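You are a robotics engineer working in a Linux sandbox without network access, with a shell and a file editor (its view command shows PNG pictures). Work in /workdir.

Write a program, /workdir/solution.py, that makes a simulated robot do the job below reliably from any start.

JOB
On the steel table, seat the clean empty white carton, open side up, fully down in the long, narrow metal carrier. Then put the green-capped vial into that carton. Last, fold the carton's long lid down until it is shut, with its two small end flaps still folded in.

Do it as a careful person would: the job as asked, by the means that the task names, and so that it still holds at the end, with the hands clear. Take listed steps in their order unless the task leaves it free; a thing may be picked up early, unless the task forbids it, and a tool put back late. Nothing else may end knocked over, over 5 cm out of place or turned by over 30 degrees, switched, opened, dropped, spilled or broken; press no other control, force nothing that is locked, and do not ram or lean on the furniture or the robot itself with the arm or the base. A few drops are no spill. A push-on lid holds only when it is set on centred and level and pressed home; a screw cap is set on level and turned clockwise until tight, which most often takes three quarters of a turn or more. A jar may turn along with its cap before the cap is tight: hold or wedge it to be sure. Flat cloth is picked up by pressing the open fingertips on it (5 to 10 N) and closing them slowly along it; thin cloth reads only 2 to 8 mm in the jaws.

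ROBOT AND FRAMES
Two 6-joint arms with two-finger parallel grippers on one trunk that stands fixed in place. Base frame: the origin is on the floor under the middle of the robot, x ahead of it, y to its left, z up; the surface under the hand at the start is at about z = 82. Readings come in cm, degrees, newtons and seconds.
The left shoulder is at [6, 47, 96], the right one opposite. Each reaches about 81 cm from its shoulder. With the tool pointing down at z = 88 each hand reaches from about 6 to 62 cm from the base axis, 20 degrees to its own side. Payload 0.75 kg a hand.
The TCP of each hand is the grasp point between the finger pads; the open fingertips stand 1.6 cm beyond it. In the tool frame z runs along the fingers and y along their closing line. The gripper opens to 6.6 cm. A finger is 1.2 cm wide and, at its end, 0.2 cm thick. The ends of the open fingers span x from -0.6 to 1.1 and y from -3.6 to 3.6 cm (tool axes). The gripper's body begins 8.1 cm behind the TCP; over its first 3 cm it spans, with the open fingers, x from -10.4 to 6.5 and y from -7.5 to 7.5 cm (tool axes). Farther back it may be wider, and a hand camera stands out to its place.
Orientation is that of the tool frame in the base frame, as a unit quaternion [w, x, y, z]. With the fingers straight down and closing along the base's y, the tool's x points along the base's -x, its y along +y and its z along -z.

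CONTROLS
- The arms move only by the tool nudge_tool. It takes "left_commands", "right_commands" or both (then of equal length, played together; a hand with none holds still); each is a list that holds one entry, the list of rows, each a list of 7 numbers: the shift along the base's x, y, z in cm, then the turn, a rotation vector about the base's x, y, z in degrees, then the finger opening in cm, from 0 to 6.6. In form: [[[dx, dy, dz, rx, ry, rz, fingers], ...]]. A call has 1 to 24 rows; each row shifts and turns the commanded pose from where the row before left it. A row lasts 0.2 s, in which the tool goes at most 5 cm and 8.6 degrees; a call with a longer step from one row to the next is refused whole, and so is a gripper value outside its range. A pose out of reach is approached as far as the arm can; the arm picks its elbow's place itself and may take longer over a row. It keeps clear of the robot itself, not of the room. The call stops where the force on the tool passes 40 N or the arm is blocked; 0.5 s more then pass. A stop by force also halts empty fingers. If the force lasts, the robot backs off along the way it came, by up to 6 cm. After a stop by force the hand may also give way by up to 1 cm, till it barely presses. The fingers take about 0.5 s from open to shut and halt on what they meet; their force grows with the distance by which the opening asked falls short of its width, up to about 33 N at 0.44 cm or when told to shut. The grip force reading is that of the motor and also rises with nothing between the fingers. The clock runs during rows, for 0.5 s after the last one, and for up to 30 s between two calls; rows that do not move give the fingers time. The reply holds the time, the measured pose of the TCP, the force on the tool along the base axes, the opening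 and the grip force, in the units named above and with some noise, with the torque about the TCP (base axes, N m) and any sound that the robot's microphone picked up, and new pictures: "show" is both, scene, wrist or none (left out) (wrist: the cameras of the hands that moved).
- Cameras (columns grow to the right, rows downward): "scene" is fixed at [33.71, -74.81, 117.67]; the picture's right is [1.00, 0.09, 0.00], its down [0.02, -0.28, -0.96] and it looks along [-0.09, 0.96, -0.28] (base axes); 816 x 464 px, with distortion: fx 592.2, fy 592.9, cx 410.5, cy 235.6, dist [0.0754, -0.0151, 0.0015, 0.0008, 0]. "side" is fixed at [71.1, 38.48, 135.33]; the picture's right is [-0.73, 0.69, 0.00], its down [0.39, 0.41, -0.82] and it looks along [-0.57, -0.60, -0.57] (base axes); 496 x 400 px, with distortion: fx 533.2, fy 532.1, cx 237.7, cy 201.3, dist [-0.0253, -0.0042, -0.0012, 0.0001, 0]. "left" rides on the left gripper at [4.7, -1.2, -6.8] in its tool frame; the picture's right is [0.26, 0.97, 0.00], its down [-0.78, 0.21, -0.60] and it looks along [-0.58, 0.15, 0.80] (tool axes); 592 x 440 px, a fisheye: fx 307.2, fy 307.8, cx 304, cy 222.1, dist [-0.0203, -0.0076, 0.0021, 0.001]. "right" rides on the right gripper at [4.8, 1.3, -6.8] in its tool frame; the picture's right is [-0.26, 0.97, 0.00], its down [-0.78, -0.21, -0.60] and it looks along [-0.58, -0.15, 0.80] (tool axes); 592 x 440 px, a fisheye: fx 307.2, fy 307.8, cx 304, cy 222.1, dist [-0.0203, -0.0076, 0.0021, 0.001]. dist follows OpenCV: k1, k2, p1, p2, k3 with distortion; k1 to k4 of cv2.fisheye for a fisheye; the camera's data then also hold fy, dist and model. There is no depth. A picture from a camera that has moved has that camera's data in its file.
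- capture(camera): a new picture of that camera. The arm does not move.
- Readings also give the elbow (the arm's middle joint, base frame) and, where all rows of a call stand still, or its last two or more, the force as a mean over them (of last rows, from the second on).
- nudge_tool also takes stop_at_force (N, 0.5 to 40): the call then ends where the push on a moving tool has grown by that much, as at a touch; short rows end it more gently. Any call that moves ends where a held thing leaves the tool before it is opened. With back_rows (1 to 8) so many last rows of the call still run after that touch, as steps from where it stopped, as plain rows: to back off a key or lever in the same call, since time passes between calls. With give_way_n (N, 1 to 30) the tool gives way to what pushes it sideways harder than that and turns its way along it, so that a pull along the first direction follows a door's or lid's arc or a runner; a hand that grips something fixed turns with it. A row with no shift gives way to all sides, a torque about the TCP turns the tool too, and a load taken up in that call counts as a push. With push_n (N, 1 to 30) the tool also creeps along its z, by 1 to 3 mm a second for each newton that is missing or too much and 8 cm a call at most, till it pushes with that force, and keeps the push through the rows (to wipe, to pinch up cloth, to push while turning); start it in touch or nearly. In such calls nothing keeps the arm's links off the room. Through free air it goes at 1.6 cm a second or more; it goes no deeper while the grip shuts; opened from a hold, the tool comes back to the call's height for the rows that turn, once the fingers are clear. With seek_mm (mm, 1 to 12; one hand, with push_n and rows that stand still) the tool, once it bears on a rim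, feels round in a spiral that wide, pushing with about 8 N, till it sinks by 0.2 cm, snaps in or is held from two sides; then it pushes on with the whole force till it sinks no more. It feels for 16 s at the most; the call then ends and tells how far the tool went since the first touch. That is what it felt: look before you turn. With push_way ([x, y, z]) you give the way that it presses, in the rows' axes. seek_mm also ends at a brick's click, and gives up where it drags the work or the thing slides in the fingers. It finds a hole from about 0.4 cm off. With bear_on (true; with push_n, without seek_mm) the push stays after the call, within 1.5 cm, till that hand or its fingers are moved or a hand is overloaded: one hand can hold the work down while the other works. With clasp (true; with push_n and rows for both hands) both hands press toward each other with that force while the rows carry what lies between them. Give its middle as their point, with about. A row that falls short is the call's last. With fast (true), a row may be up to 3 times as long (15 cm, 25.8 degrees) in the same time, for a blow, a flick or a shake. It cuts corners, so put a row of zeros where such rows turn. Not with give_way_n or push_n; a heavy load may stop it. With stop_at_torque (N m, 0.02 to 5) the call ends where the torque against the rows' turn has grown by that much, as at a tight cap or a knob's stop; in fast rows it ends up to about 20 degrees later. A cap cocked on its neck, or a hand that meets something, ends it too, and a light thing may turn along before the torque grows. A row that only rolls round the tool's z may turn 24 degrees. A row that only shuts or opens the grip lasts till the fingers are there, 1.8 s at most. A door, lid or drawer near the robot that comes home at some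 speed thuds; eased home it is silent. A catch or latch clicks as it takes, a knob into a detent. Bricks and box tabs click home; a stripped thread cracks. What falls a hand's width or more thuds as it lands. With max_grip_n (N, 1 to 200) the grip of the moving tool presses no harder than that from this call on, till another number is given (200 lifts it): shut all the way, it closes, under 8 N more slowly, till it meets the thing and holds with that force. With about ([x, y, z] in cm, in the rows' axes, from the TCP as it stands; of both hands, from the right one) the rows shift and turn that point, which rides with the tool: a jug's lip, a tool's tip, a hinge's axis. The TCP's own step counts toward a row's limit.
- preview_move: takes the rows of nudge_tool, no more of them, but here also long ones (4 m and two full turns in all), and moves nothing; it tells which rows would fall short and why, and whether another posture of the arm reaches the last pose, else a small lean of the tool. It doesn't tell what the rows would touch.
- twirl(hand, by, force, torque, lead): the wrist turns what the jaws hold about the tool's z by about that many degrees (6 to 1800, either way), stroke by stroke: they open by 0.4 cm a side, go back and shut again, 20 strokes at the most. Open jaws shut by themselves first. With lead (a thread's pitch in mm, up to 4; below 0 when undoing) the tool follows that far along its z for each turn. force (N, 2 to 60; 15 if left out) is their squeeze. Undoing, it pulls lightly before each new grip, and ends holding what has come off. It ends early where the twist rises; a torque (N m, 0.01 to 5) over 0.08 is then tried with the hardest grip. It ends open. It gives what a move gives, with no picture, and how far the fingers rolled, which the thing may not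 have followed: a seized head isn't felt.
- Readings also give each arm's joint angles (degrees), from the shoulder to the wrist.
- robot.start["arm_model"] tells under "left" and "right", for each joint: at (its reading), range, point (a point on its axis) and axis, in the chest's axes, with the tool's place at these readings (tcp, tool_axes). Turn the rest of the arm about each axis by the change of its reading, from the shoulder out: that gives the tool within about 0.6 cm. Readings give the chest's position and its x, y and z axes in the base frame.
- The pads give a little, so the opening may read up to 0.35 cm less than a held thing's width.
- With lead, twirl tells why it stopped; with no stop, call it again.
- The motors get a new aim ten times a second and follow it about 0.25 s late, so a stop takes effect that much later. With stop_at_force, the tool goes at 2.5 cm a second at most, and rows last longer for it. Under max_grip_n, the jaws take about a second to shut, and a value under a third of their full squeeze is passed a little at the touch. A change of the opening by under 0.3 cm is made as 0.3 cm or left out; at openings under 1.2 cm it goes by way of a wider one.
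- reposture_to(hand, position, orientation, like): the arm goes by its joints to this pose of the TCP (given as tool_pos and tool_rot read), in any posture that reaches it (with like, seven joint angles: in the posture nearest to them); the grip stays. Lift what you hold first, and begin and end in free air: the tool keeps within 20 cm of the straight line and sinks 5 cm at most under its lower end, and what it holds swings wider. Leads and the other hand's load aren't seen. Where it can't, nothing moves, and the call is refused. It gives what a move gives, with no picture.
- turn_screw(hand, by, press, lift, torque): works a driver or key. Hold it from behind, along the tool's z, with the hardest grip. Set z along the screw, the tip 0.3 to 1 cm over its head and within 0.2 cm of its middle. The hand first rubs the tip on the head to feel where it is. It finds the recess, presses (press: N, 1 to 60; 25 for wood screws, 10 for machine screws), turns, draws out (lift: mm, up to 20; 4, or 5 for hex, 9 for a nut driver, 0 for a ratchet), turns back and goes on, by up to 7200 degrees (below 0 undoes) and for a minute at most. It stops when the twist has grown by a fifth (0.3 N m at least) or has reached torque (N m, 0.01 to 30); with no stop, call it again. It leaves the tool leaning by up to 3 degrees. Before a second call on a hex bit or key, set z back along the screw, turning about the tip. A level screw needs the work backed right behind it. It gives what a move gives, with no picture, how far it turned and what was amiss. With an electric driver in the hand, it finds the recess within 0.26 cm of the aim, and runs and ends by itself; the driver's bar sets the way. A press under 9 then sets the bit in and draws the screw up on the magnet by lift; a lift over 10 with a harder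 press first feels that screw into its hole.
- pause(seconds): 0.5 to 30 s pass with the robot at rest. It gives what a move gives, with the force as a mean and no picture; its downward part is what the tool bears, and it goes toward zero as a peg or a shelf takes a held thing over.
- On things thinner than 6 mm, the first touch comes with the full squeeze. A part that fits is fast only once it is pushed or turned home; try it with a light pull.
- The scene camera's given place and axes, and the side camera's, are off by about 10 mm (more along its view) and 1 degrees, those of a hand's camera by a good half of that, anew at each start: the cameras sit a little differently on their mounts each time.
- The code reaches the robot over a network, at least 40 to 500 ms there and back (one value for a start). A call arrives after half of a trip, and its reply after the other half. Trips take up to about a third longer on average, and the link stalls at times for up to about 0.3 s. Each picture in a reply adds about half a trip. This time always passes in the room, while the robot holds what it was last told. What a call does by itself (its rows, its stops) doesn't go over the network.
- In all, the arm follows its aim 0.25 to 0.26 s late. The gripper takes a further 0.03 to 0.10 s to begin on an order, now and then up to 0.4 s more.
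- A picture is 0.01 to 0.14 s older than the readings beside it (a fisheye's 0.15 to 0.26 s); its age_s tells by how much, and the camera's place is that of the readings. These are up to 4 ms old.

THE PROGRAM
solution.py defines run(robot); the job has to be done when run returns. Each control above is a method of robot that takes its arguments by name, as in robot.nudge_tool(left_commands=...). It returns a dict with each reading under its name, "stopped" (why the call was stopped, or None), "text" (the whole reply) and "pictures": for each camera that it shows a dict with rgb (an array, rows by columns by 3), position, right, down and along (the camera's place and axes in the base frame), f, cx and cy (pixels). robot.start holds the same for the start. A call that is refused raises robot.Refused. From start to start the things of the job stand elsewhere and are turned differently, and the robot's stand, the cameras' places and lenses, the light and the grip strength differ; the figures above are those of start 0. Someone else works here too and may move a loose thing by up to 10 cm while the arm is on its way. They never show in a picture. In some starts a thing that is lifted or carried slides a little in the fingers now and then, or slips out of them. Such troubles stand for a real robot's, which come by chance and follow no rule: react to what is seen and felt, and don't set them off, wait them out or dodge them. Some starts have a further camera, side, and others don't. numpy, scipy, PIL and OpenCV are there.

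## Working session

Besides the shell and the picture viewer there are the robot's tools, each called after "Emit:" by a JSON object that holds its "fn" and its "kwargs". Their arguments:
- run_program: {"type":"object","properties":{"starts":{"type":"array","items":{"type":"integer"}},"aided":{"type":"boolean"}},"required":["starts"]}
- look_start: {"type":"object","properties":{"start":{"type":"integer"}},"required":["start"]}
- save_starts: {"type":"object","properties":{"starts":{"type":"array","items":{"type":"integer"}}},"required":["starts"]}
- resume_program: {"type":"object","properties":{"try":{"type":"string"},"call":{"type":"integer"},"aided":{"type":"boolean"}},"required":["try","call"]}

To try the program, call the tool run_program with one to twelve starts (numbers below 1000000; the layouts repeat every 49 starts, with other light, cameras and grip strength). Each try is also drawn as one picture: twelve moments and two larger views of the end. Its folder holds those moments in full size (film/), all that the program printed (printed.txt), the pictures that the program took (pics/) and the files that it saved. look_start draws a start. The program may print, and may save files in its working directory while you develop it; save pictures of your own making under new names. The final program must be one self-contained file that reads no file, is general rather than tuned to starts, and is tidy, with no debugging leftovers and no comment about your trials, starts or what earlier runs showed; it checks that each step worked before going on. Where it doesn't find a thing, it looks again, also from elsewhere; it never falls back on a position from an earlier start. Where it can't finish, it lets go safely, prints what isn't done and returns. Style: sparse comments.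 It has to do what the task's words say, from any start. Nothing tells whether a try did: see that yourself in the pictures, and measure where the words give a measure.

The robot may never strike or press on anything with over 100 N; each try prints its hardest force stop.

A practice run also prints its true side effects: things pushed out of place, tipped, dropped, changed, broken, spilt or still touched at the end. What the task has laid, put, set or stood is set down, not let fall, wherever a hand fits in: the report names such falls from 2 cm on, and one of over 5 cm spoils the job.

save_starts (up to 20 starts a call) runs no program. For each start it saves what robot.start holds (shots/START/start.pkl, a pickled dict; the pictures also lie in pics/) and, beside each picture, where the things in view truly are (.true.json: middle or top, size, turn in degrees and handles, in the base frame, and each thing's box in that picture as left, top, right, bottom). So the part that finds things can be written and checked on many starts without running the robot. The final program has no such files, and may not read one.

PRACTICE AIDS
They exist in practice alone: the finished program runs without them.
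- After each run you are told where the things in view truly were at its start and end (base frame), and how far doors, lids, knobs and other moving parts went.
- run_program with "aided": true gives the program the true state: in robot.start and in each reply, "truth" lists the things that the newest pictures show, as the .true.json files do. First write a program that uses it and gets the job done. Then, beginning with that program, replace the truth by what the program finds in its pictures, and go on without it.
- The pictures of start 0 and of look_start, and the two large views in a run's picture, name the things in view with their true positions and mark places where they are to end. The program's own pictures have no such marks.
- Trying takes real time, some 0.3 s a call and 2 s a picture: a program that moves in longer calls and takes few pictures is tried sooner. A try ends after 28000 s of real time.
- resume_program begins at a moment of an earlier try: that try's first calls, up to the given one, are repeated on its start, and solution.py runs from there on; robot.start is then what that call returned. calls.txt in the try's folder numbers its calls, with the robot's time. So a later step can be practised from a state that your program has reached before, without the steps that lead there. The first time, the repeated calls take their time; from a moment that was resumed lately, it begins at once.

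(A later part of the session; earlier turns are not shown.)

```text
truly, at the end (base frame, cm): empty carton middle [48.7, -11.3, 84.4], turned -17.0 degrees; carton carrier top [48.8, -11.6, 82.4], turned -17.0 degrees; green-capped vial middle [49.2, -11.4, 84.3], turned -123.0 degrees; empty carton top [48.7, -11.3, 82.6], turned -17.0 degrees; carton lid middle [48.7, -11.3, 86.6], turned to -0.0 degrees (shut 0.0, open 165.0); front dust flap middle [55.0, 46.1, 87.3], turned to 112.0 degrees (shut 0.0, open 150.0); front dust flap middle [47.5, -15.6, 86.5], turned to -0.0 degrees (shut 0.0, open 150.0); start button middle [50.7, -60.5, 88.2], slid to -0.0 (shut 0.0, open 0.4); sample box lid middle [60.2, 35.0, 86.8], turned to -0.0 degrees (shut 0.0, open 115.0); kitchen scale tare button middle [37.4, 69.5, 87.9], slid to -0.0 (shut 0.0, open 0.2); carton lid middle [61.4, 43.2, 87.7], turned to 125.0 degrees (shut 0.0, open 165.0); lidded sample box middle [60.4, 35.0, 84.3], turned -94.0 degrees; flip-off cap middle [49.2, -11.4, 86.2], turned -123.0 degrees; carton drawer middle [33.7, 21.4, 70.0], slid to 0.0 (shut 0.0, open 30.0); carton carrier middle [48.8, -11.6, 83.8], turned -17.0 degrees; tool drawer middle [33.7, -21.8, 70.0], slid to 0.0 (shut 0.0, open 30.0)
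truly, parts that move: carton lid turns from 0 (shut) to 165 (open) degrees: 130.3 at the start, 130.3 to 130.3 on the way, 130.3 at the end; front dust flap turns from 0 (shut) to 150 (open) degrees: -0 at the start, -0 to -0 on the way, -0 at the end; rear dust flap turns from 0 (shut) to 150 (open) degrees: -0 at the start, -0 to -0 on the way, -0 at the end; front dust flap turns from 0 (shut) to 150 (open) degrees: 112 at the start, 112 to 112 on the way, 112 at the end; carton lid turns from 0 (shut) to 165 (open) degrees: 125 at the start, 125 to 125 on the way, 125 at the end; tool drawer slides from 0 (shut) to 300 (open) mm: 0 at the start, 0 to 0 on the way, 0 at the end; carton drawer slides from 0 (shut) to 300 (open) mm: 0 at the start, 0 to 0 on the way, 0 at the end; front dust flap turns from 0 (shut) to 150 (open) degrees: 112 at the start, 112 to 112 on the way, 112 at the end
The carton is seated, holds the vial and is shut.

start 112424: the program ran to its end; ended at 305 s after 172 calls; force stops 0; side effects: none; picture: runs/036_start112424/film.png
truly, at the start (base frame, cm): empty carton middle [53.2, 13.7, 84.0], turned 4.0 degrees; carton carrier top [48.0, -5.3, 82.4], turned -104.0 degrees; green-capped vial middle [43.2, -18.8, 83.7], turned -90.0 degrees; empty carton top [53.2, 13.7, 82.2], turned 4.0 degrees; carton lid middle [56.3, 13.9, 87.6], turned to 130.3 degrees (shut 0.0, open 165.0); flip-off cap middle [43.2, -18.8, 85.6], turned -90.0 degrees; carton carrier middle [48.0, -5.3, 83.8], turned -104.0 degrees; front dust flap middle [53.6, 9.2, 86.1], turned to -0.0 degrees (shut 0.0, open 150.0); tool drawer middle [38.7, -16.8, 70.0], slid to 0.0 (shut 0.0, open 30.0); rear dust flap middle [52.9,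 18.2, 86.1], turned to -0.0 degrees (shut 0.0, open 150.0); transparent box middle [66.7, -18.0, 84.7], turned -88.0 degrees; front dust flap middle [58.8, 17.0, 87.3], turned to 112.0 degrees (shut 0.0, open 150.0); packed vial middle [61.0, 16.3, 84.1], turned -75.0 degrees; packed vial middle [60.8, 18.0, 84.1], turned 153.0 degrees; carton lid middle [65.4, 14.5, 87.7], turned to 125.0 degrees (shut 0.0, open 165.0); vial rack middle [66.2, -32.5, 82.9], turned -90.0 degrees
truly, at the end (base frame, cm): empty carton middle [48.0, -5.4, 84.4], turned -105.0 degrees; carton carrier top [48.0, -5.3, 82.4], turned -104.0 degrees; green-capped vial middle [47.6, -5.4, 84.3], turned -48.0 degrees; empty carton top [48.0, -5.4, 82.6], turned -105.0 degrees; carton lid middle [48.0, -5.4, 86.6], turned to -0.0 degrees (shut 0.0, open 165.0); start button middle [55.7, -55.5, 88.2], slid to -0.0 (shut 0.0, open 0.4); carton drawer middle [38.7, 26.4, 70.0], slid to 0.0 (shut 0.0, open 30.0); stop button middle [55.7, -62.4, 88.2], slid to -0.0 (shut 0.0, open 0.4); front dust flap middle [58.8, 17.0, 87.3], turned to 112.0 degrees (shut 0.0, open 150.0); front dust flap middle [43.6, -4.3, 86.5], turned to -0.0 degrees (shut 0.0, open 150.0); flip-off cap middle [47.6, -5.4, 86.2], turned -48.0 degrees; power switch middle [63.7, -55.5, 88.8], turned to 90.0 degrees (shut 0.0, open 90.0); tool drawer middle [38.7, -16.8, 70.0], slid to 0.0 (shut 0.0, open 30.0); sample drawer middle [38.7, -59.9, 70.0], slid to 0.0 (shut 0.0, open 30.0); packed vial middle [60.8, 18.0, 84.1], turned 153.0 degrees; rear dust flap middle [52.3, -6.6, 86.5], turned to -0.0 degrees (shut 0.0, open 150.0)
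truly, parts that move: carton lid turns from 0 (shut) to 165 (open) degrees: 130.3 at the start, 130.3 to 131.6 on the way, 131.6 at the end; front dust flap turns from 0 (shut) to 150 (open) degrees: -0 at the start, -0 to -0 on the way, -0 at the end; tool drawer slides from 0 (shut) to 300 (open) mm: 0 at the start, 0 to 0 on the way, 0 at the end; rear dust flap turns from 0 (shut) to 150 (open) degrees: -0 at the start, -0 to -0 on the way, -0 at the end; front dust flap turns from 0 (shut) to 150 (open) degrees: 112 at the start, 112 to 112 on the way, 112 at the end; carton lid turns from 0 (shut) to 165 (open) degrees: 125 at the start, 125 to 125 on the way, 125 at the end; carton lid turns from 0 (shut) to 165 (open) degrees: 130.3 at the start, -0 to 131.7 on the way, -0 at the end; front dust flap turns from 0 (shut) to 150 (open) degrees: 112 at the start, 112 to 112 on the way, 112 at the end
The carton is seated, holds the vial and is shut.

start 386659: the program ran to its end; ended at 194 s after 138 calls; force stops 0; side effects: none; picture: runs/036_start386659/film.png
truly, at the start (base frame, cm): empty carton middle [40.8, 5.3, 84.1], turned -16.0 degrees; carton carrier top [39.0, -13.7, 82.4], turned 3.0 degrees; green-capped vial middle [29.8, -23.8, 83.7], turned -90.0 degrees; empty carton top [40.8, 5.3, 82.2], turned -16.0 degrees; carton lid middle [43.8, 4.4, 87.6], turned to 130.2 degrees (shut 0.0, open 165.0); front dust flap middle [39.6, 1.0, 86.1], turned to -0.0 degrees (shut 0.0, open 150.0); rear dust flap middle [42.1, 9.6, 86.1], turned to -0.0 degrees (shut 0.0, open 150.0); flip-off cap middle [29.8, -23.8, 85.6], turned -90.0 degrees; front dust flap middle [45.4, 12.0, 87.3], turned to 112.0 degrees (shut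 0.0, open 150.0); carton carrier middle [39.0, -13.7, 83.8], turned 3.0 degrees; packed vial middle [47.6, 11.3, 84.1], turned -75.0 degrees; packed vial middle [47.4, 13.0, 84.1], turned 153.0 degrees; carton lid middle [52.0, 9.5, 87.7], turned to 125.0 degrees (shut 0.0, open 165.0); packed vial middle [49.7, 11.5, 84.1], turned -37.0 degrees; packed vial middle [49.5, 13.2, 84.1], turned 81.0 degrees; packed vial middle [51.8, 11.6, 84.1], turned 126.0 degrees
truly, at the end (base frame, cm): empty carton middle [39.1, -13.9, 84.4], turned 2.0 degrees; carton carrier top [39.0, -13.8, 82.4], turned 3.0 degrees; green-capped vial middle [39.1, -13.8, 84.3], turned -136.0 degrees; empty carton top [39.1, -13.9, 82.6], turned 2.0 degrees; carton lid middle [39.1, -13.9, 86.6], turned to -0.0 degrees (shut 0.0, open 165.0); sample box lid middle [51.6, 35.0, 86.8], turned to -0.0 degrees (shut 0.0, open 115.0); front dust flap middle [39.3, -18.4, 86.5], turned to -0.0 degrees (shut 0.0, open 150.0); carton lid middle [52.8, 43.2, 87.7], turned to 125.0 degrees (shut 0.0, open 165.0); lidded sample box middle [51.8, 35.0, 84.3], turned -94.0 degrees; flip-off cap middle [39.1, -13.8, 86.2], turned -136.0 degrees; oil-stained carton middle [52.8, 46.2, 84.0], turned -90.0 degrees; vial rack middle [52.8, -37.5, 82.9], turned -90.0 degrees; carton carrier middle [39.0, -13.8, 83.8], turned 3.0 degrees; reject tray middle [52.8, -48.5, 84.2], turned -93.0 degrees; front dust flap middle [45.4, 12.0, 87.3], turned to 112.0 degrees (shut 0.0, open 150.0); capless vial middle [53.8, -49.8, 84.1], turned -40.0 degrees
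truly, parts that move: carton lid turns from 0 (shut) to 165 (open) degrees: 130.2 at the start, 130.2 to 130.6 on the way, 130.6 at the end; front dust flap turns from 0 (shut) to 150 (open) degrees: -0 at the start, -0 to -0 on the way, -0 at the end; rear dust flap turns from 0 (shut) to 150 (open) degrees: -0 at the start, -0 to -0 on the way, -0 at the end; front dust flap turns from 0 (shut) to 150 (open) degrees: 112 at the start, 112 to 112 on the way, 112 at the end; carton lid turns from 0 (shut) to 165 (open) degrees: 125 at the start, 125 to 125 on the way, 125 at the end; front dust flap turns from 0 (shut) to 150 (open) degrees: 112 at the start, 112 to 112 on the way, 112 at the end; sample box lid turns from 0 (shut) to 115 (open) degrees: -0 at the start, -0 to -0 on the way, -0 at the end; carton lid turns from 0 (shut) to 165 (open) degrees: 125 at the start, 125 to 125 on the way, 125 at the end
The carton is seated, holds the vial and is shut.

start 145876: the program ran to its end; ended at 225 s after 142 calls; force stops 0; side effects: none; picture: runs/036_start145876/film.png
truly, at the start (base frame, cm): empty carton middle [37.2, 13.8, 84.0], turned -114.0 degrees; carton carrier top [37.2, -3.7, 82.4], turned -131.0 degrees; green-capped vial middle [39.4, -18.8, 83.7], turned -90.0 degrees; empty carton top [37.2, 13.8, 82.2], turned -114.0 degrees; carton lid middle [35.9, 11.0, 87.6], turned to 130.3 degrees (shut 0.0, open 165.0); carton carrier middle [37.2, -3.7, 83.8], turned -131.0 degrees; sample box lid middle [61.2, 40.0, 86.8], turned to -0.0 degrees (shut 0.0, open 115.0); front dust flap middle [56.0, 51.1, 87.3], turned to 112.0 degrees (shut 0.0, open 150.0); flip-off cap middle [39.4, -18.8, 85.6], turned -90.0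 degrees; lidded sample box middle [61.4, 40.0, 84.3], turned -94.0 degrees; carton lid middle [62.4, 48.2, 87.7], turned to 125.0 degrees (shut 0.0, open 165.0); front dust flap middle [33.1, 15.6, 86.1], turned to -0.0 degrees (shut 0.0, open 150.0); front dust flap middle [55.0, 17.0, 87.3], turned to 112.0 degrees (shut 0.0, open 150.0); rear dust flap middle [41.3, 11.9, 86.1], turned to -0.0 degrees (shut 0.0, open 150.0); packed vial middle [57.0, 18.0, 84.1], turned 153.0 degrees; packed vial middle [59.1, 18.2, 84.1], turned 81.0 degrees
truly, at the end (base frame, cm): empty carton middle [37.1, -3.6, 84.4], turned -131.0 degrees; carton carrier top [37.0, -3.5, 82.4], turned -131.0 degrees; green-capped vial middle [37.1, -3.6, 84.3], turned -90.0 degrees; empty carton top [37.1, -3.6, 82.6], turned -131.0 degrees; carton lid middle [37.1, -3.6, 86.6], turned to -0.0 degrees (shut 0.0, open 165.0); sample box lid middle [61.2, 40.0, 86.8], turned to -0.0 degrees (shut 0.0, open 115.0); rear dust flap middle [40.4, -6.6, 86.5], turned to -0.0 degrees (shut 0.0, open 150.0); front dust flap middle [55.0, 17.0, 87.3], turned to 112.0 degrees (shut 0.0, open 150.0); lidded sample box middle [61.4, 40.0, 84.3], turned -94.0 degrees; flip-off cap middle [37.1, -3.6, 86.2], turned -90.0 degrees; carton drawer middle [43.7, 26.4, 70.0], slid to 0.0 (shut 0.0, open 30.0); start button middle [60.7, -55.5, 88.2], slid to -0.0 (shut 0.0, open 0.4); packed vial middle [57.0, 18.0, 84.1], turned 153.0 degrees; reject tray middle [62.4, -43.5, 84.2], turned -93.0 degrees; vial rack middle [62.4, -32.5, 82.9], turned -90.0 degrees; front dust flap middle [33.7, -0.7, 86.5], turned to -0.0 degrees (shut 0.0, open 150.0)
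truly, parts that move: carton lid turns from 0 (shut) to 165 (open) degrees: 130.3 at the start, 130.3 to 130.3 on the way, 130.3 at the end; sample box lid turns from 0 (shut) to 115 (open) degrees: -0 at the start, -0 to -0 on the way, -0 at the end; front dust flap turns from 0 (shut) to 150 (open) degrees: 112 at the start, 112 to 112 on the way, 112 at the end; carton lid turns from 0 (shut) to 165 (open) degrees: 125 at the start, 125 to 125 on the way, 125 at the end; front dust flap turns from 0 (shut) to 150 (open) degrees: -0 at the start, -0 to -0 on the way, -0 at the end; front dust flap turns from 0 (shut) to 150 (open) degrees: 112 at the start, 112 to 112 on the way, 112 at the end; rear dust flap turns from 0 (shut) to 150 (open) degrees: -0 at the start, -0 to -0 on the way, -0 at the end; tool drawer slides from 0 (shut) to 300 (open) mm: 0 at the start, 0 to 0 on the way, 0 at the end
The carton is seated, holds the vial and is shut.

start 885002: the program ran to its end; ended at 210 s after 148 calls; force stops 0; side effects: none; picture: runs/036_start885002/film.png
truly, at the start (base frame, cm): empty carton middle [34.0, 10.6, 84.0], turned 29.0 degrees; carton carrier top [43.9, -0.4, 82.4], turned -90.0 degrees; green-capped vial middle [38.2, -18.8, 83.7], turned -90.0 degrees; empty carton top [34.0, 10.6, 82.2], turned 29.0 degrees; carton lid middle [36.7, 12.1, 87.6], turned to 130.3 degrees (shut 0.0, open 165.0); rear dust flap middle [31.9, 14.6, 86.1], turned to -0.0 degrees (shut 0.0, open 150.0); front dust flap middle [36.2, 6.7, 86.1], turned to -0.0 degrees (shut 0.0, open 150.0); flip-off cap middle [38.2, -18.8, 85.6], turned -90.0 degrees; front dust flap middle [53.8, 17.0, 87.3], turned to 112.0 degrees (shut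 0.0, open 150.0); carton carrier middle [43.9, -0.4, 83.8], turned -90.0 degrees; packed vial middle [55.8, 18.0, 84.1], turned 153.0 degrees; packed vial middle [56.0, 16.3, 84.1], turned -75.0 degrees; packed vial middle [57.9, 18.2, 84.1], turned 81.0 degrees; carton lid middle [60.4, 14.5, 87.7], turned to 125.0 degrees (shut 0.0, open 165.0); packed vial middle [58.1, 16.5, 84.1], turned -37.0 degrees; packed vial middle [60.1, 18.3, 84.1], turned 39.0 degrees
truly, at the end (base frame, cm): empty carton middle [43.8, -0.2, 84.4], turned -89.0 degrees; carton carrier top [43.6, -0.4, 82.4], turned -89.0 degrees; green-capped vial middle [43.6, -0.2, 84.3], turned -47.0 degrees; empty carton top [43.8, -0.2, 82.6], turned -89.0 degrees; carton lid middle [43.8, -0.2, 86.6], turned to -0.0 degrees (shut 0.0, open 165.0); start button middle [50.7, -55.5, 88.2], slid to -0.0 (shut 0.0, open 0.4); sample box lid middle [60.0, 40.0, 86.8], turned to -0.0 degrees (shut 0.0, open 115.0); stop button middle [50.7, -62.4, 88.2], slid to -0.0 (shut 0.0, open 0.4); front dust flap middle [53.8, 17.0, 87.3], turned to 112.0 degrees (shut 0.0, open 150.0); carton drawer middle [33.7, 26.4, 70.0], slid to 0.0 (shut 0.0, open 30.0); power switch middle [58.7, -55.5, 88.8], turned to 90.0 degrees (shut 0.0, open 90.0); carton lid middle [61.2, 48.2, 87.7], turned to 125.0 degrees (shut 0.0, open 165.0); lidded sample box middle [60.2, 40.0, 84.3], turned -94.0 degrees; reject tray middle [61.2, -43.5, 84.2], turned -93.0 degrees; vial rack middle [61.2, -32.5, 82.9], turned -90.0 degrees; packed vial middle [55.8, 18.0, 84.1], turned 153.0 degrees
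truly, parts that move: carton lid turns from 0 (shut) to 165 (open) degrees: 130.3 at the start, 130.3 to 130.3 on the way, 130.3 at the end; rear dust flap turns from 0 (shut) to 150 (open) degrees: -0 at the start, -0 to -0 on the way, -0 at the end; front dust flap turns from 0 (shut) to 150 (open) degrees: -0 at the start, -0 to -0 on the way, -0 at the end; front dust flap turns from 0 (shut) to 150 (open) degrees: 112 at the start, 112 to 112 on the way, 112 at the end; carton lid turns from 0 (shut) to 165 (open) degrees: 125 at the start, 125 to 125 on the way, 125 at the end; sample box lid turns from 0 (shut) to 115 (open) degrees: -0 at the start, -0 to -0 on the way, -0 at the end; carton drawer slides from 0 (shut) to 300 (open) mm: 0 at the start, 0 to 0 on the way, 0 at the end; carton lid turns from 0 (shut) to 165 (open) degrees: 125 at the start, 125 to 125 on the way, 125 at the end
The carton is seated, holds the vial and is shut.

start 681849: the program ran to its end; ended at 227 s after 161 calls; force stops 0; side effects: none; picture: runs/036_start681849/film.png
truly, at the start (base frame, cm): empty carton middle [34.3, 14.3, 84.0], turned -169.0 degrees; carton carrier top [34.1, -6.6, 82.4], turned 127.0 degrees; green-capped vial middle [29.3, -23.8, 83.7], turned -90.0 degrees; empty carton top [34.3, 14.3, 82.2], turned -169.0 degrees; carton lid middle [31.3, 13.7, 87.6], turned to 130.3 degrees (shut 0.0, open 165.0); front dust flap middle [33.4, 18.7, 86.1], turned to -0.0 degrees (shut 0.0, open 150.0); carton carrier middle [34.1, -6.6, 83.8], turned 127.0 degrees; rear dust flap middle [35.1, 9.9, 86.1], turned to -0.0 degrees (shut 0.0, open 150.0); front dust flap middle [44.9, 12.0, 87.3], turned to 112.0 degrees (shut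 0.0, open 150.0); packed vial middle [46.9, 13.0, 84.1], turned 153.0 degrees; sample box lid middle [51.1, 35.0, 86.8], turned to -0.0 degrees (shut 0.0, open 115.0); packed vial middle [47.1, 11.3, 84.1], turned -75.0 degrees; carton lid middle [51.5, 9.5, 87.7], turned to 125.0 degrees (shut 0.0, open 165.0); packed vial middle [49.2, 11.5, 84.1], turned -37.0 degrees; flip-off cap middle [29.3, -23.8, 85.6], turned -90.0 degrees; packed vial middle [51.2, 13.3, 84.1], turned 39.0 degrees
truly, at the end (base frame, cm): empty carton middle [34.1, -6.6, 84.4], turned -53.0 degrees; carton carrier top [33.9, -6.7, 82.4], turned 127.0 degrees; green-capped vial middle [34.1, -6.6, 84.3], turned -25.0 degrees; empty carton top [34.1, -6.6, 82.6], turned -53.0 degrees; carton lid middle [34.1, -6.6, 86.6], turned to -0.0 degrees (shut 0.0, open 165.0); front dust flap middle [45.9, 46.1, 87.3], turned to 112.0 degrees (shut 0.0, open 150.0); sample box lid middle [51.1, 35.0, 86.8], turned to -0.0 degrees (shut 0.0, open 115.0); carton lid middle [52.3, 43.2, 87.7], turned to 125.0 degrees (shut 0.0, open 165.0); lidded sample box middle [51.3, 35.0, 84.3], turned -94.0 degrees; vial rack middle [52.3, -37.5, 82.9], turned -90.0 degrees; oil-stained carton middle [52.3, 46.2, 84.0], turned -90.0 degrees; reject tray middle [52.3, -48.5, 84.2], turned -93.0 degrees; front dust flap middle [30.5, -9.3, 86.5], turned to -0.0 degrees (shut 0.0, open 150.0); capless vial middle [53.3, -49.8, 84.1], turned -40.0 degrees; capless vial middle [55.3, -46.8, 84.1], turned -90.0 degrees; front dust flap middle [44.9, 12.0, 87.3], turned to 112.0 degrees (shut 0.0, open 150.0)
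truly, parts that move: carton lid turns from 0 (shut) to 165 (open) degrees: 130.3 at the start, 130.3 to 130.8 on the way, 130.8 at the end; front dust flap turns from 0 (shut) to 150 (open) degrees: -0 at the start, -0 to -0 on the way, -0 at the end; rear dust flap turns from 0 (shut) to 150 (open) degrees: -0 at the start, -0 to -0 on the way, -0 at the end; front dust flap turns from 0 (shut) to 150 (open) degrees: 112 at the start, 112 to 112 on the way, 112 at the end; sample box lid turns from 0 (shut) to 115 (open) degrees: -0 at the start, -0 to -0 on the way, -0 at the end; carton lid turns from 0 (shut) to 165 (open) degrees: 125 at the start, 125 to 125 on the way, 125 at the end; front dust flap turns from 0 (shut) to 150 (open) degrees: 112 at the start, 112 to 112 on the way, 112 at the end; carton lid turns from 0 (shut) to 165 (open) degrees: 125 at the start, 125 to 125 on the way, 125 at the end
The carton is seated, holds the vial and is shut.

start 95124: the program ran to its end; ended at 280 s after 144 calls; force stops 0; side effects: none; picture: runs/036_start95124/film.png
truly, at the start (base frame, cm): empty carton middle [32.9, 24.5, 84.0], turned -99.0 degrees; carton carrier top [35.3, 5.2, 82.4], turned 6.0 degrees; green-capped vial middle [25.5, -13.8, 83.7], turned -90.0 degrees; empty carton top [32.9, 24.5, 82.2], turned -99.0 degrees; carton lid middle [32.4, 21.4, 87.6], turned to 130.3 degrees (shut 0.0, open 165.0); start button middle [50.7, -50.5, 88.2], slid to -0.0 (shut 0.0, open 0.4); stop button middle [50.7, -57.4, 88.2], slid to -0.0 (shut 0.0, open 0.4); capless vial middle [49.5, -39.8, 84.1], turned -40.0 degrees; reject tray middle [48.5, -38.5, 84.2], turned -93.0 degrees; power switch middle [58.7,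 -50.5, 88.8], turned to 90.0 degrees (shut 0.0, open 90.0); capless vial middle [51.5, -36.8, 84.1], turned -90.0 degrees; lane feed button middle [50.7, -64.2, 88.2], slid to -0.0 (shut 0.0, open 0.4); speed dial middle [58.7, -57.4, 88.8], turned to 45.0 degrees (shut 0.0, open 90.0); sample box lid middle [47.3, 45.0, 86.8], turned to -0.0 degrees (shut 0.0, open 115.0); carton lid middle [48.5, 53.2, 87.7], turned to 125.0 degrees (shut 0.0, open 165.0); front dust flap middle [42.1, 56.1, 87.3], turned to 112.0 degrees (shut 0.0, open 150.0)
truly, at the end (base frame, cm): empty carton middle [35.2, 5.1, 84.4], turned 5.0 degrees; carton carrier top [35.3, 5.3, 82.4], turned 6.0 degrees; green-capped vial middle [34.4, 4.7, 84.3], turned -14.0 degrees; empty carton top [35.2, 5.1, 82.6], turned 5.0 degrees; carton lid middle [35.2, 5.1, 86.6], turned to -0.0 degrees (shut 0.0, open 165.0); sample box lid middle [47.3, 45.0, 86.8], turned to -0.0 degrees (shut 0.0, open 115.0); front dust flap middle [41.1, 22.0, 87.3], turned to 112.0 degrees (shut 0.0, open 150.0); front dust flap middle [42.1, 56.1, 87.3], turned to 112.0 degrees (shut 0.0, open 150.0); reject tray middle [48.5, -38.5, 84.2], turned -93.0 degrees; lidded sample box middle [47.5, 45.0, 84.3], turned -94.0 degrees; capless vial middle [49.5, -39.8, 84.1], turned -40.0 degrees; packed vial middle [43.1, 23.0, 84.1], turned 153.0 degrees; carton lid middle [48.5, 53.2, 87.7], turned to 125.0 degrees (shut 0.0, open 165.0); start button middle [50.7, -50.5, 88.2], slid to -0.0 (shut 0.0, open 0.4); packed vial middle [43.3, 21.3, 84.1], turned -75.0 degrees; packed vial middle [45.2, 23.2, 84.1], turned 81.0 degrees
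truly, parts that move: carton lid turns from 0 (shut) to 165 (open) degrees: 130.3 at the start, 130.3 to 130.3 on the way, 130.3 at the end; start button slides from 0 (shut) to 4 (open) mm: -0 at the start, -0 to -0 on the way, -0 at the end; stop button slides from 0 (shut) to 4 (open) mm: -0 at the start, -0 to -0 on the way, -0 at the end; power switch turns from 0 (shut) to 90 (open) degrees: 90 at the start, 90 to 90 on the way, 90 at the end; lane feed button slides from 0 (shut) to 4 (open) mm: -0 at the start, -0 to -0 on the way, -0 at the end; speed dial turns from 0 (shut) to 90 (open) degrees: 45 at the start, 45 to 45 on the way, 45 at the end; sample box lid turns from 0 (shut) to 115 (open) degrees: -0 at the start, -0 to -0 on the way, -0 at the end; carton lid turns from 0 (shut) to 165 (open) degrees: 125 at the start, 125 to 125 on the way, 125 at the end
The carton is seated, holds the vial and is shut.

start 908133: the program ran to its end; ended at 242 s after 148 calls; force stops 0; side effects: none; picture: runs/036_start908133/film.png
truly, at the start (base frame, cm): empty carton middle [44.1, 7.6, 84.0], turned 72.0 degrees; carton carrier top [30.1, 1.5, 82.4], turned 6.0 degrees; green-capped vial middle [26.5, -13.8, 83.7], turned -90.0 degrees; empty carton top [44.1, 7.6, 82.2], turned 72.0 degrees; carton lid middle [45.0, 10.6, 87.6], turned to 130.3 degrees (shut 0.0, open 165.0); flip-off cap middle [26.5, -13.8, 85.6], turned -90.0 degrees; carton carrier middle [30.1, 1.5, 83.8], turned 6.0 degrees; front dust flap middle [42.1, 22.0, 87.3], turned to 112.0 degrees (shut 0.0, open 150.0); rear dust flap middle [39.8, 9.0, 86.1], turned to -0.0 degrees (shut 0.0, open 150.0); carton lid middle [48.7, 19.5, 87.7], turned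 to 125.0 degrees (shut 0.0, open 165.0); packed vial middle [44.3, 21.3, 84.1], turned -75.0 degrees; packed vial middle [44.1, 23.0, 84.1], turned 153.0 degrees; front dust flap middle [48.4, 6.3, 86.1], turned to -0.0 degrees (shut 0.0, open 150.0); packed vial middle [46.4, 21.5, 84.1], turned -37.0 degrees; packed vial middle [46.2, 23.2, 84.1], turned 81.0 degrees; transparent box middle [50.0, -13.0, 84.7], turned -88.0 degrees
truly, at the end (base frame, cm): empty carton middle [29.9, 1.4, 84.4], turned 6.0 degrees; carton carrier top [30.1, 1.5, 82.4], turned 6.0 degrees; empty carton top [29.9, 1.4, 82.6], turned 6.0 degrees; carton lid middle [29.9, 1.4, 86.6], turned to -0.0 degrees (shut 0.0, open 165.0); front dust flap middle [42.1, 22.0, 87.3], turned to 112.0 degrees (shut 0.0, open 150.0); sample box lid middle [48.3, 45.0, 86.8], turned to -0.0 degrees (shut 0.0, open 115.0); packed vial middle [44.1, 23.0, 84.1], turned 153.0 degrees; lidded sample box middle [48.5, 45.0, 84.3], turned -94.0 degrees; start button middle [50.7, -50.5, 88.2], slid to -0.0 (shut 0.0, open 0.4); reject tray middle [49.5, -38.5, 84.2], turned -93.0 degrees; packed vial middle [44.3, 21.3, 84.1], turned -75.0 degrees; capless vial middle [50.5, -39.8, 84.1], turned -40.0 degrees; packed vial middle [46.2, 23.2, 84.1], turned 81.0 degrees; carton lid middle [49.5, 53.2, 87.7], turned to 125.0 degrees (shut 0.0, open 165.0); packed vial middle [46.4, 21.5, 84.1], turned -37.0 degrees; carton lid middle [48.7, 19.5, 87.7], turned to 125.0 degrees (shut 0.0, open 165.0)
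truly, parts that move: carton lid turns from 0 (shut) to 165 (open) degrees: 130.3 at the start, 130.3 to 130.3 on the way, 130.3 at the end; front dust flap turns from 0 (shut) to 150 (open) degrees: 112 at the start, 112 to 112 on the way, 112 at the end; rear dust flap turns from 0 (shut) to 150 (open) degrees: -0 at the start, -0 to -0 on the way, -0 at the end; carton lid turns from 0 (shut) to 165 (open) degrees: 125 at the start, 125 to 125 on the way, 125 at the end; front dust flap turns from 0 (shut) to 150 (open) degrees: -0 at the start, -0 to -0 on the way, -0 at the end; carton lid turns from 0 (shut) to 165 (open) degrees: 130.3 at the start, 130.3 to 131.1 on the way, 131.1 at the end; sample box lid turns from 0 (shut) to 115 (open) degrees: -0 at the start, -0 to -0 on the way, -0 at the end; front dust flap turns from 0 (shut) to 150 (open) degrees: 112 at the start, 112 to 112 on the way, 112 at the end
The carton is seated, holds the vial and is shut.

start 199006: the program ran to its end; ended at 208 s after 144 calls; force stops 0; side effects: none; picture: runs/036_start199006/film.png
truly, at the start (base frame, cm): empty carton middle [32.6, 21.6, 84.0], turned 162.0 degrees; carton carrier top [32.6, 4.7, 82.4], turned 88.0 degrees; green-capped vial middle [27.9, -13.8, 83.7], turned -90.0 degrees; empty carton top [32.6, 21.6, 82.2], turned 162.0 degrees; carton lid middle [29.6, 22.6, 87.6], turned to 130.3 degrees (shut 0.0, open 165.0); carton carrier middle [32.6, 4.7, 83.8], turned 88.0 degrees; flip-off cap middle [27.9, -13.8, 85.6], turned -90.0 degrees; rear dust flap middle [31.2, 17.3, 86.1], turned to -0.0 degrees (shut 0.0, open 150.0); front dust flap middle [44.5, 56.1, 87.3], turned to 112.0 degrees (shut 0.0,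 open 150.0); sample box lid middle [49.7, 45.0, 86.8], turned to -0.0 degrees (shut 0.0, open 115.0); front dust flap middle [43.5, 22.0, 87.3], turned to 112.0 degrees (shut 0.0, open 150.0); front dust flap middle [33.9, 25.9, 86.1], turned to -0.0 degrees (shut 0.0, open 150.0); carton lid middle [50.9, 53.2, 87.7], turned to 125.0 degrees (shut 0.0, open 165.0); transparent box middle [51.4, -13.0, 84.7], turned -88.0 degrees; carton lid middle [50.1, 19.5, 87.7], turned to 125.0 degrees (shut 0.0, open 165.0); lidded sample box middle [49.9, 45.0, 84.3], turned -94.0 degrees
truly, at the end (base frame, cm): empty carton middle [32.5, 4.6, 84.4], turned -91.0 degrees; carton carrier top [32.3, 4.6, 82.4], turned 89.0 degrees; green-capped vial middle [32.3, 4.2, 84.3], turned -61.0 degrees; empty carton top [32.5, 4.6, 82.6], turned -91.0 degrees; carton lid middle [32.5, 4.6, 86.6], turned to -0.0 degrees (shut 0.0, open 165.0); front dust flap middle [43.5, 22.0, 87.3], turned to 112.0 degrees (shut 0.0, open 150.0); sample box lid middle [49.7, 45.0, 86.8], turned to -0.0 degrees (shut 0.0, open 115.0); start button middle [50.7, -50.5, 88.2], slid to -0.0 (shut 0.0, open 0.4); packed vial middle [45.5, 23.0, 84.1], turned 153.0 degrees; lidded sample box middle [49.9, 45.0, 84.3], turned -94.0 degrees; reject tray middle [50.9, -38.5, 84.2], turned -93.0 degrees; capless vial middle [51.9, -39.8, 84.1], turned -40.0 degrees; packed vial middle [45.7, 21.3, 84.1], turned -75.0 degrees; packed vial middle [47.6, 23.2, 84.1], turned 81.0 degrees; packed vial middle [47.8, 21.5, 84.1], turned -37.0 degrees; carton lid middle [50.1, 19.5, 87.7], turned to 125.0 degrees (shut 0.0, open 165.0)
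truly, parts that move: carton lid turns from 0 (shut) to 165 (open) degrees: 130.3 at the start, 130.3 to 130.3 on the way, 130.3 at the end; rear dust flap turns from 0 (shut) to 150 (open) degrees: -0 at the start, -0 to -0 on the way, -0 at the end; front dust flap turns from 0 (shut) to 150 (open) degrees: 112 at the start, 112 to 112 on the way, 112 at the end; sample box lid turns from 0 (shut) to 115 (open) degrees: -0 at the start, -0 to -0 on the way, -0 at the end; front dust flap turns from 0 (shut) to 150 (open) degrees: 112 at the start, 112 to 112 on the way, 112 at the end; front dust flap turns from 0 (shut) to 150 (open) degrees: -0 at the start, -0 to -0 on the way, -0 at the end; carton lid turns from 0 (shut) to 165 (open) degrees: 125 at the start, 125 to 125 on the way, 125 at the end; carton lid turns from 0 (shut) to 165 (open) degrees: 125 at the start, 125 to 125 on the way, 125 at the end
The carton is seated, holds the vial and is shut.
```

```bash
cd /workdir; ls runs/036_start908133/pics | grep png | tail -14 | tr '\n' ' '; echo; ls runs/036_start138239/pics | grep png | tail -14 | tr '\n' ' '; python - <<'E'
import glob,cv2,numpy as np
rows=[]
for d,sl in (('036_start908133',slice(-8,None)),('036_start138239',slice(-8,None))):
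    fs=sorted(glob.glob(f'/workdir/runs/{d}/pics/*.png'))[sl]
    ims=[]
    for f in fs:
        im=cv2.resize(cv2.imread(f),(400,297)); cv2.putText(im,d[9:]+' '+f.split('/')[-1],(5,15),0,0.5,(0,255,255),1); ims.append(im)
    rows+= [np.hstack(ims[:4]),np.hstack(ims[4:])]
cv2.imwrite('/workdir/view/a.png',np.vstack(rows))
E
```

```text
061_side.png 064_left.png 073_left.png 082_left.png 092_right.png 097_right.png 105_right.png 108_right.png 119_right.png 133_right.png 142_left.png 145_left.png 149_left.png 174_left.png 
063_left.png 071_left.png 081_right.png 087_right.png 094_right.png 097_right.png 106_right.png 120_right.png 129_left.png 133_left.png 136_left.png 161_left.png 167_left.png 170_left.png 
```

View /workdir/view/a.png

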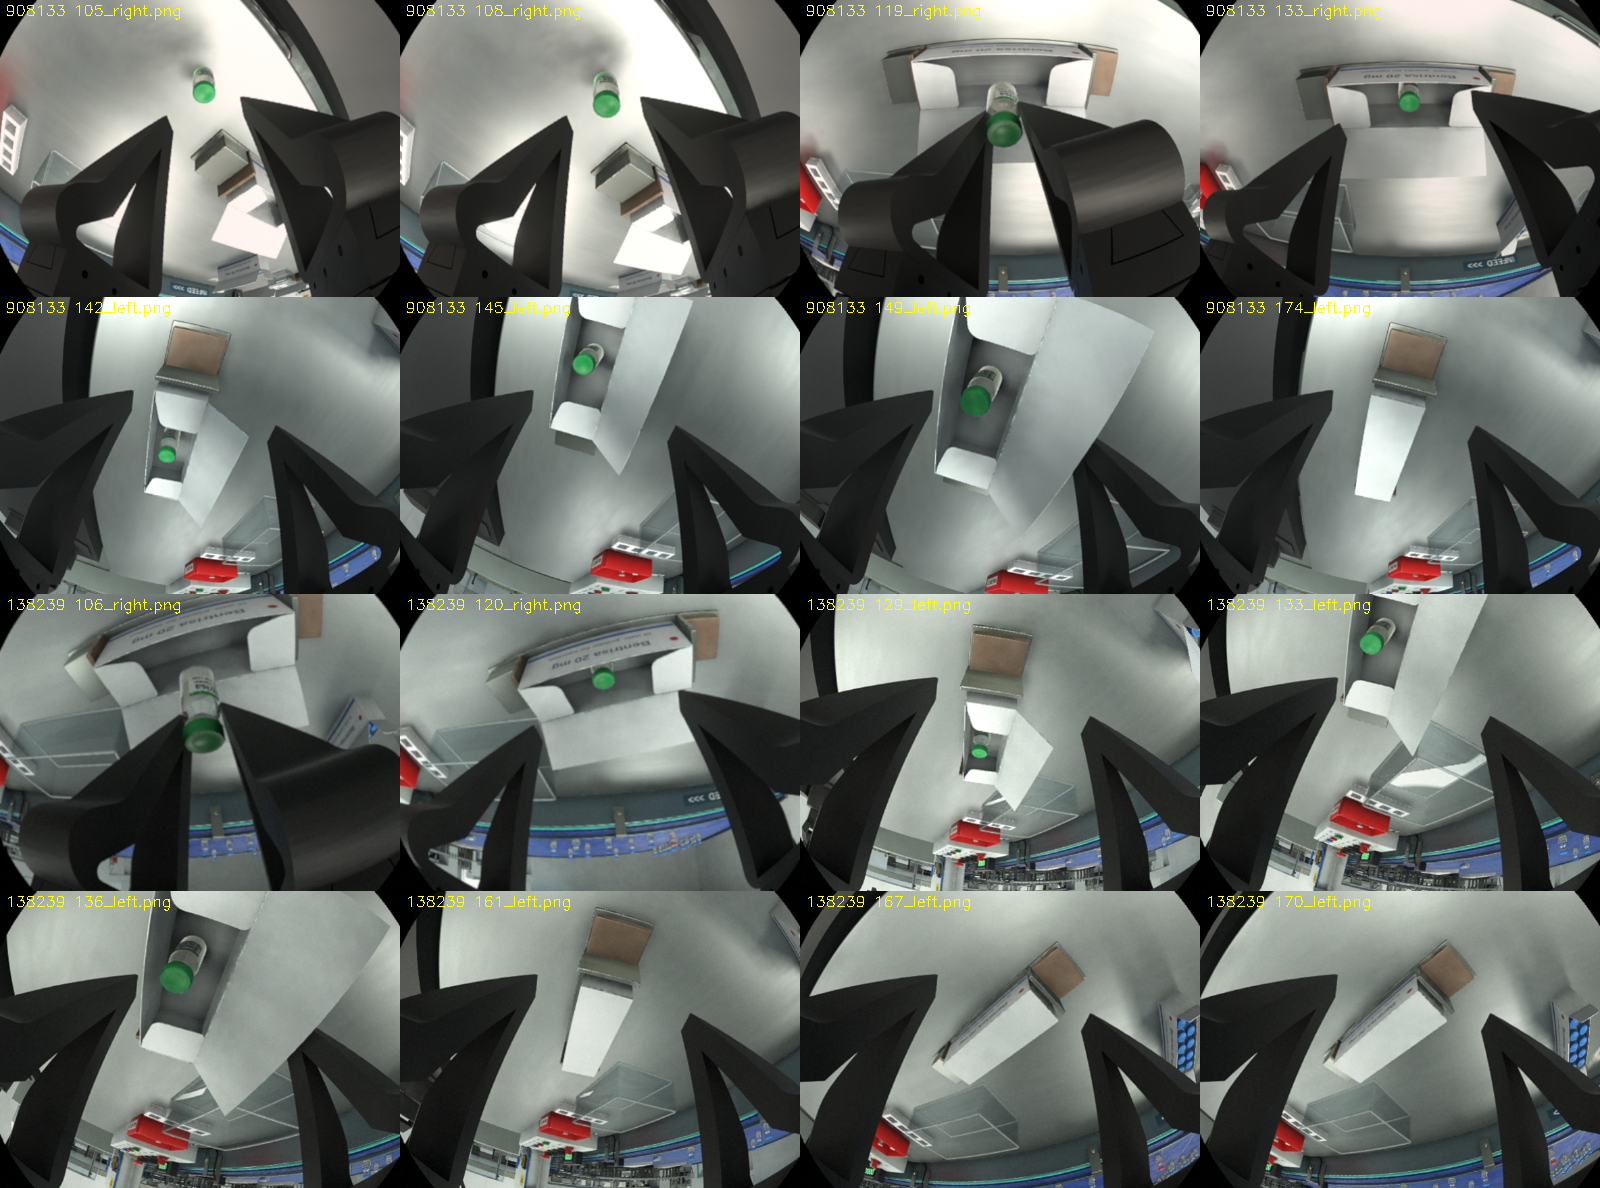

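Emit:
{"fn": "run_program", "kwargs": {"starts": [358699,936312,99589,926857,940431,637171,79846,355227,75046,894033,214061,465236]}}

```text
start 358699: the program ran to its end; ended at 218 s after 150 calls; force stops 0; side effects: none; picture: runs/037_start358699/film.png
truly, at the start (base frame, cm): empty carton middle [44.2, 23.7, 84.0], turned -13.0 degrees; carton carrier top [57.3, 3.9, 82.4], turned 82.0 degrees; green-capped vial middle [37.3, -13.8, 83.7], turned -90.0 degrees; empty carton top [44.2, 23.7, 82.2], turned -13.0 degrees; carton lid middle [47.2, 23.0, 87.6], turned to 130.3 degrees (shut 0.0, open 165.0); flip-off cap middle [37.3, -13.8, 85.6], turned -90.0 degrees; front dust flap middle [43.3, 19.3, 86.1], turned to -0.0 degrees (shut 0.0, open 150.0); rear dust flap middle [45.2, 28.1, 86.1], turned to -0.0 degrees (shut 0.0, open 150.0); tool drawer middle [33.7, -11.8, 70.0], slid to 0.0 (shut 0.0, open 30.0); front dust flap middle [52.9, 22.0, 87.3], turned to 112.0 degrees (shut 0.0, open 150.0); carton carrier middle [57.3, 3.9, 83.8], turned 82.0 degrees; transparent box middle [60.8, -13.0, 84.7], turned -88.0 degrees; packed vial middle [54.9, 23.0, 84.1], turned 153.0 degrees; packed vial middle [55.1, 21.3, 84.1], turned -75.0 degrees; packed vial middle [57.0, 23.2, 84.1], turned 81.0 degrees; carton lid middle [59.5, 19.5, 87.7], turned to 125.0 degrees (shut 0.0, open 165.0)
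truly, at the end (base frame, cm): empty carton middle [57.3, 3.8, 84.4], turned -100.0 degrees; carton carrier top [57.1, 3.9, 82.4], turned 82.0 degrees; green-capped vial middle [57.1, 4.2, 84.3], turned -101.0 degrees; empty carton top [57.3, 3.8, 82.6], turned -100.0 degrees; carton lid middle [57.3, 3.8, 86.6], turned to -0.0 degrees (shut 0.0, open 165.0); start button middle [50.7, -50.5, 88.2], slid to -0.0 (shut 0.0, open 0.4); stop button middle [50.7, -57.4, 88.2], slid to -0.0 (shut 0.0, open 0.4); front dust flap middle [52.9, 22.0, 87.3], turned to 112.0 degrees (shut 0.0, open 150.0); front dust flap middle [53.9, 56.1, 87.3], turned to 112.0 degrees (shut 0.0, open 150.0); sample box lid middle [59.1, 45.0, 86.8], turned to -0.0 degrees (shut 0.0, open 115.0); power switch middle [58.7, -50.5, 88.8], turned to 90.0 degrees (shut 0.0, open 90.0); packed vial middle [54.9, 23.0, 84.1], turned 153.0 degrees; packed vial middle [55.1, 21.3, 84.1], turned -75.0 degrees; lidded sample box middle [59.3, 45.0, 84.3], turned -94.0 degrees; packed vial middle [57.0, 23.2, 84.1], turned 81.0 degrees; carton lid middle [60.3, 53.2, 87.7], turned to 125.0 degrees (shut 0.0, open 165.0)
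truly, parts that move: carton lid turns from 0 (shut) to 165 (open) degrees: 130.3 at the start, 130.3 to 130.3 on the way, 130.3 at the end; front dust flap turns from 0 (shut) to 150 (open) degrees: -0 at the start, -0 to -0 on the way, -0 at the end; rear dust flap turns from 0 (shut) to 150 (open) degrees: -0 at the start, -0 to -0 on the way, -0 at the end; tool drawer slides from 0 (shut) to 300 (open) mm: 0 at the start, 0 to 0 on the way, 0 at the end; front dust flap turns from 0 (shut) to 150 (open) degrees: 112 at the start, 112 to 112 on the way, 112 at the end; carton lid turns from 0 (shut) to 165 (open) degrees: 125 at the start, 125 to 125 on the way, 125 at the end; carton lid turns from 0 (shut) to 165 (open) degrees: 130.3 at the start, 130.3 to 131.3 on the way, 131.3 at the end; front dust flap turns from 0 (shut) to 150 (open) degrees: 112 at the start, 112 to 112 on the way, 112 at the end
The carton is seated, holds the vial and is shut.

start 936312: the program ran to its end; ended at 184 s after 139 calls; force stops 0; side effects: none; picture: runs/037_start936312/film.png
truly, at the start (base frame, cm): empty carton middle [32.9, 5.0, 84.0], turned 140.0 degrees; carton carrier top [29.8, -11.9, 82.4], turned -98.0 degrees; green-capped vial middle [27.4, -18.8, 83.7], turned -90.0 degrees; empty carton top [32.9, 5.0, 82.2], turned 140.0 degrees; carton lid middle [30.5, 7.0, 87.6], turned to 130.3 degrees (shut 0.0, open 165.0); front dust flap middle [35.8, 8.5, 86.1], turned to -0.0 degrees (shut 0.0, open 150.0); front dust flap middle [43.0, 17.0, 87.3], turned to 112.0 degrees (shut 0.0, open 150.0); flip-off cap middle [27.4, -18.8, 85.6], turned -90.0 degrees; rear dust flap middle [30.0, 1.6, 86.1], turned to -0.0 degrees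 (shut 0.0, open 150.0); carton carrier middle [29.8, -11.9, 83.8], turned -98.0 degrees; carton lid middle [49.6, 14.5, 87.7], turned to 125.0 degrees (shut 0.0, open 165.0); packed vial middle [45.2, 16.3, 84.1], turned -75.0 degrees; packed vial middle [45.0, 18.0, 84.1], turned 153.0 degrees; packed vial middle [47.3, 16.5, 84.1], turned -37.0 degrees; packed vial middle [47.1, 18.2, 84.1], turned 81.0 degrees; packed vial middle [49.4, 16.6, 84.1], turned 126.0 degrees
truly, at the end (base frame, cm): empty carton middle [29.7, -11.9, 84.4], turned 82.0 degrees; carton carrier top [29.4, -11.8, 82.4], turned -98.0 degrees; green-capped vial middle [29.7, -11.6, 84.3], turned -52.0 degrees; empty carton top [29.7, -11.9, 82.6], turned 82.0 degrees; carton lid middle [29.7, -11.9, 86.6], turned to -0.0 degrees (shut 0.0, open 165.0); front dust flap middle [44.0, 51.1, 87.3], turned to 112.0 degrees (shut 0.0, open 150.0); sample box lid middle [49.2, 40.0, 86.8], turned to -0.0 degrees (shut 0.0, open 115.0); carton lid middle [50.4, 48.2, 87.7], turned to 125.0 degrees (shut 0.0, open 165.0); lidded sample box middle [49.4, 40.0, 84.3], turned -94.0 degrees; front dust flap middle [43.0, 17.0, 87.3], turned to 112.0 degrees (shut 0.0, open 150.0); reject tray middle [50.4, -43.5, 84.2], turned -93.0 degrees; vial rack middle [50.4, -32.5, 82.9], turned -90.0 degrees; front dust flap middle [34.1, -12.4, 86.5], turned to -0.0 degrees (shut 0.0, open 150.0); capless vial middle [51.4, -44.8, 84.1], turned -40.0 degrees; flip-off cap middle [29.7, -11.6, 86.2], turned -52.0 degrees; rear dust flap middle [25.2, -11.2, 86.5], turned to -0.0 degrees (shut 0.0, open 150.0)
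truly, parts that move: carton lid turns from 0 (shut) to 165 (open) degrees: 130.3 at the start, 130.3 to 130.3 on the way, 130.3 at the end; front dust flap turns from 0 (shut) to 150 (open) degrees: -0 at the start, -0 to -0 on the way, -0 at the end; front dust flap turns from 0 (shut) to 150 (open) degrees: 112 at the start, 112 to 112 on the way, 112 at the end; rear dust flap turns from 0 (shut) to 150 (open) degrees: -0 at the start, -0 to -0 on the way, -0 at the end; carton lid turns from 0 (shut) to 165 (open) degrees: 125 at the start, 125 to 125 on the way, 125 at the end; front dust flap turns from 0 (shut) to 150 (open) degrees: 112 at the start, 112 to 112 on the way, 112 at the end; sample box lid turns from 0 (shut) to 115 (open) degrees: -0 at the start, -0 to -0 on the way, -0 at the end; carton lid turns from 0 (shut) to 165 (open) degrees: 125 at the start, 125 to 125 on the way, 125 at the end
The carton is seated, holds the vial and is shut.

start 99589: the program ran to its end; ended at 215 s after 141 calls; force stops 0; side effects: none; picture: runs/037_start99589/film.png
truly, at the start (base frame, cm): empty carton middle [41.8, 15.3, 84.0], turned -4.0 degrees; carton carrier top [40.7, -8.3, 82.4], turned 75.0 degrees; green-capped vial middle [38.7, -23.8, 83.7], turned -90.0 degrees; empty carton top [41.8, 15.3, 82.2], turned -4.0 degrees; carton lid middle [44.9, 15.1, 87.6], turned to 130.3 degrees (shut 0.0, open 165.0); carton carrier middle [40.7, -8.3, 83.8], turned 75.0 degrees; flip-off cap middle [38.7, -23.8, 85.6], turned -90.0 degrees; rear dust flap middle [42.2, 19.8, 86.1], turned to -0.0 degrees (shut 0.0, open 150.0); front dust flap middle [41.6, 10.8, 86.1], turned to -0.0 degrees (shut 0.0, open 150.0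); front dust flap middle [54.3, 12.0, 87.3], turned to 112.0 degrees (shut 0.0, open 150.0); packed vial middle [56.3, 13.0, 84.1], turned 153.0 degrees; sample box lid middle [60.5, 35.0, 86.8], turned to -0.0 degrees (shut 0.0, open 115.0); packed vial middle [56.5, 11.3, 84.1], turned -75.0 degrees; front dust flap middle [55.3, 46.1, 87.3], turned to 112.0 degrees (shut 0.0, open 150.0); tool drawer middle [33.7, -21.8, 70.0], slid to 0.0 (shut 0.0, open 30.0); packed vial middle [58.4, 13.2, 84.1], turned 81.0 degrees
truly, at the end (base frame, cm): empty carton middle [40.8, -8.3, 84.4], turned -105.0 degrees; carton carrier top [40.9, -8.4, 82.4], turned 74.0 degrees; green-capped vial middle [40.8, -8.2, 84.3], turned -59.0 degrees; empty carton top [40.8, -8.3, 82.6], turned -105.0 degrees; carton lid middle [40.8, -8.3, 86.6], turned to -0.0 degrees (shut 0.0, open 165.0); front dust flap middle [55.3, 46.1, 87.3], turned to 112.0 degrees (shut 0.0, open 150.0); start button middle [50.7, -60.5, 88.2], slid to -0.0 (shut 0.0, open 0.4); front dust flap middle [36.4, -7.1, 86.5], turned to -0.0 degrees (shut 0.0, open 150.0); flip-off cap middle [40.8, -8.2, 86.2], turned -59.0 degrees; kitchen scale tare button middle [37.4, 69.5, 87.9], slid to -0.0 (shut 0.0, open 0.2); rear dust flap middle [45.1, -9.5, 86.5], turned to -0.0 degrees (shut 0.0, open 150.0); sample box lid middle [60.5, 35.0, 86.8], turned to -0.0 degrees (shut 0.0, open 115.0); carton lid middle [61.7, 43.2, 87.7], turned to 125.0 degrees (shut 0.0, open 165.0); carton carrier middle [40.9, -8.4, 83.8], turned 74.0 degrees; tool drawer middle [33.7, -21.8, 70.0], slid to 0.0 (shut 0.0, open 30.0); lidded sample box middle [60.7, 35.0, 84.3], turned -94.0 degrees
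truly, parts that move: carton lid turns from 0 (shut) to 165 (open) degrees: 130.3 at the start, 130.3 to 131.5 on the way, 131.5 at the end; rear dust flap turns from 0 (shut) to 150 (open) degrees: -0 at the start, -0 to -0 on the way, -0 at the end; front dust flap turns from 0 (shut) to 150 (open) degrees: -0 at the start, -0 to -0 on the way, -0 at the end; front dust flap turns from 0 (shut) to 150 (open) degrees: 112 at the start, 112 to 112 on the way, 112 at the end; sample box lid turns from 0 (shut) to 115 (open) degrees: -0 at the start, -0 to -0 on the way, -0 at the end; front dust flap turns from 0 (shut) to 150 (open) degrees: 112 at the start, 112 to 112 on the way, 112 at the end; tool drawer slides from 0 (shut) to 300 (open) mm: 0 at the start, 0 to 0 on the way, 0 at the end; carton lid turns from 0 (shut) to 165 (open) degrees: 130.3 at the start, 130.3 to 130.3 on the way, 130.3 at the end
The carton is seated, holds the vial and is shut.

start 926857: the program ran to its end; ended at 213 s after 147 calls; force stops 0; side effects: none; picture: runs/037_start926857/film.png
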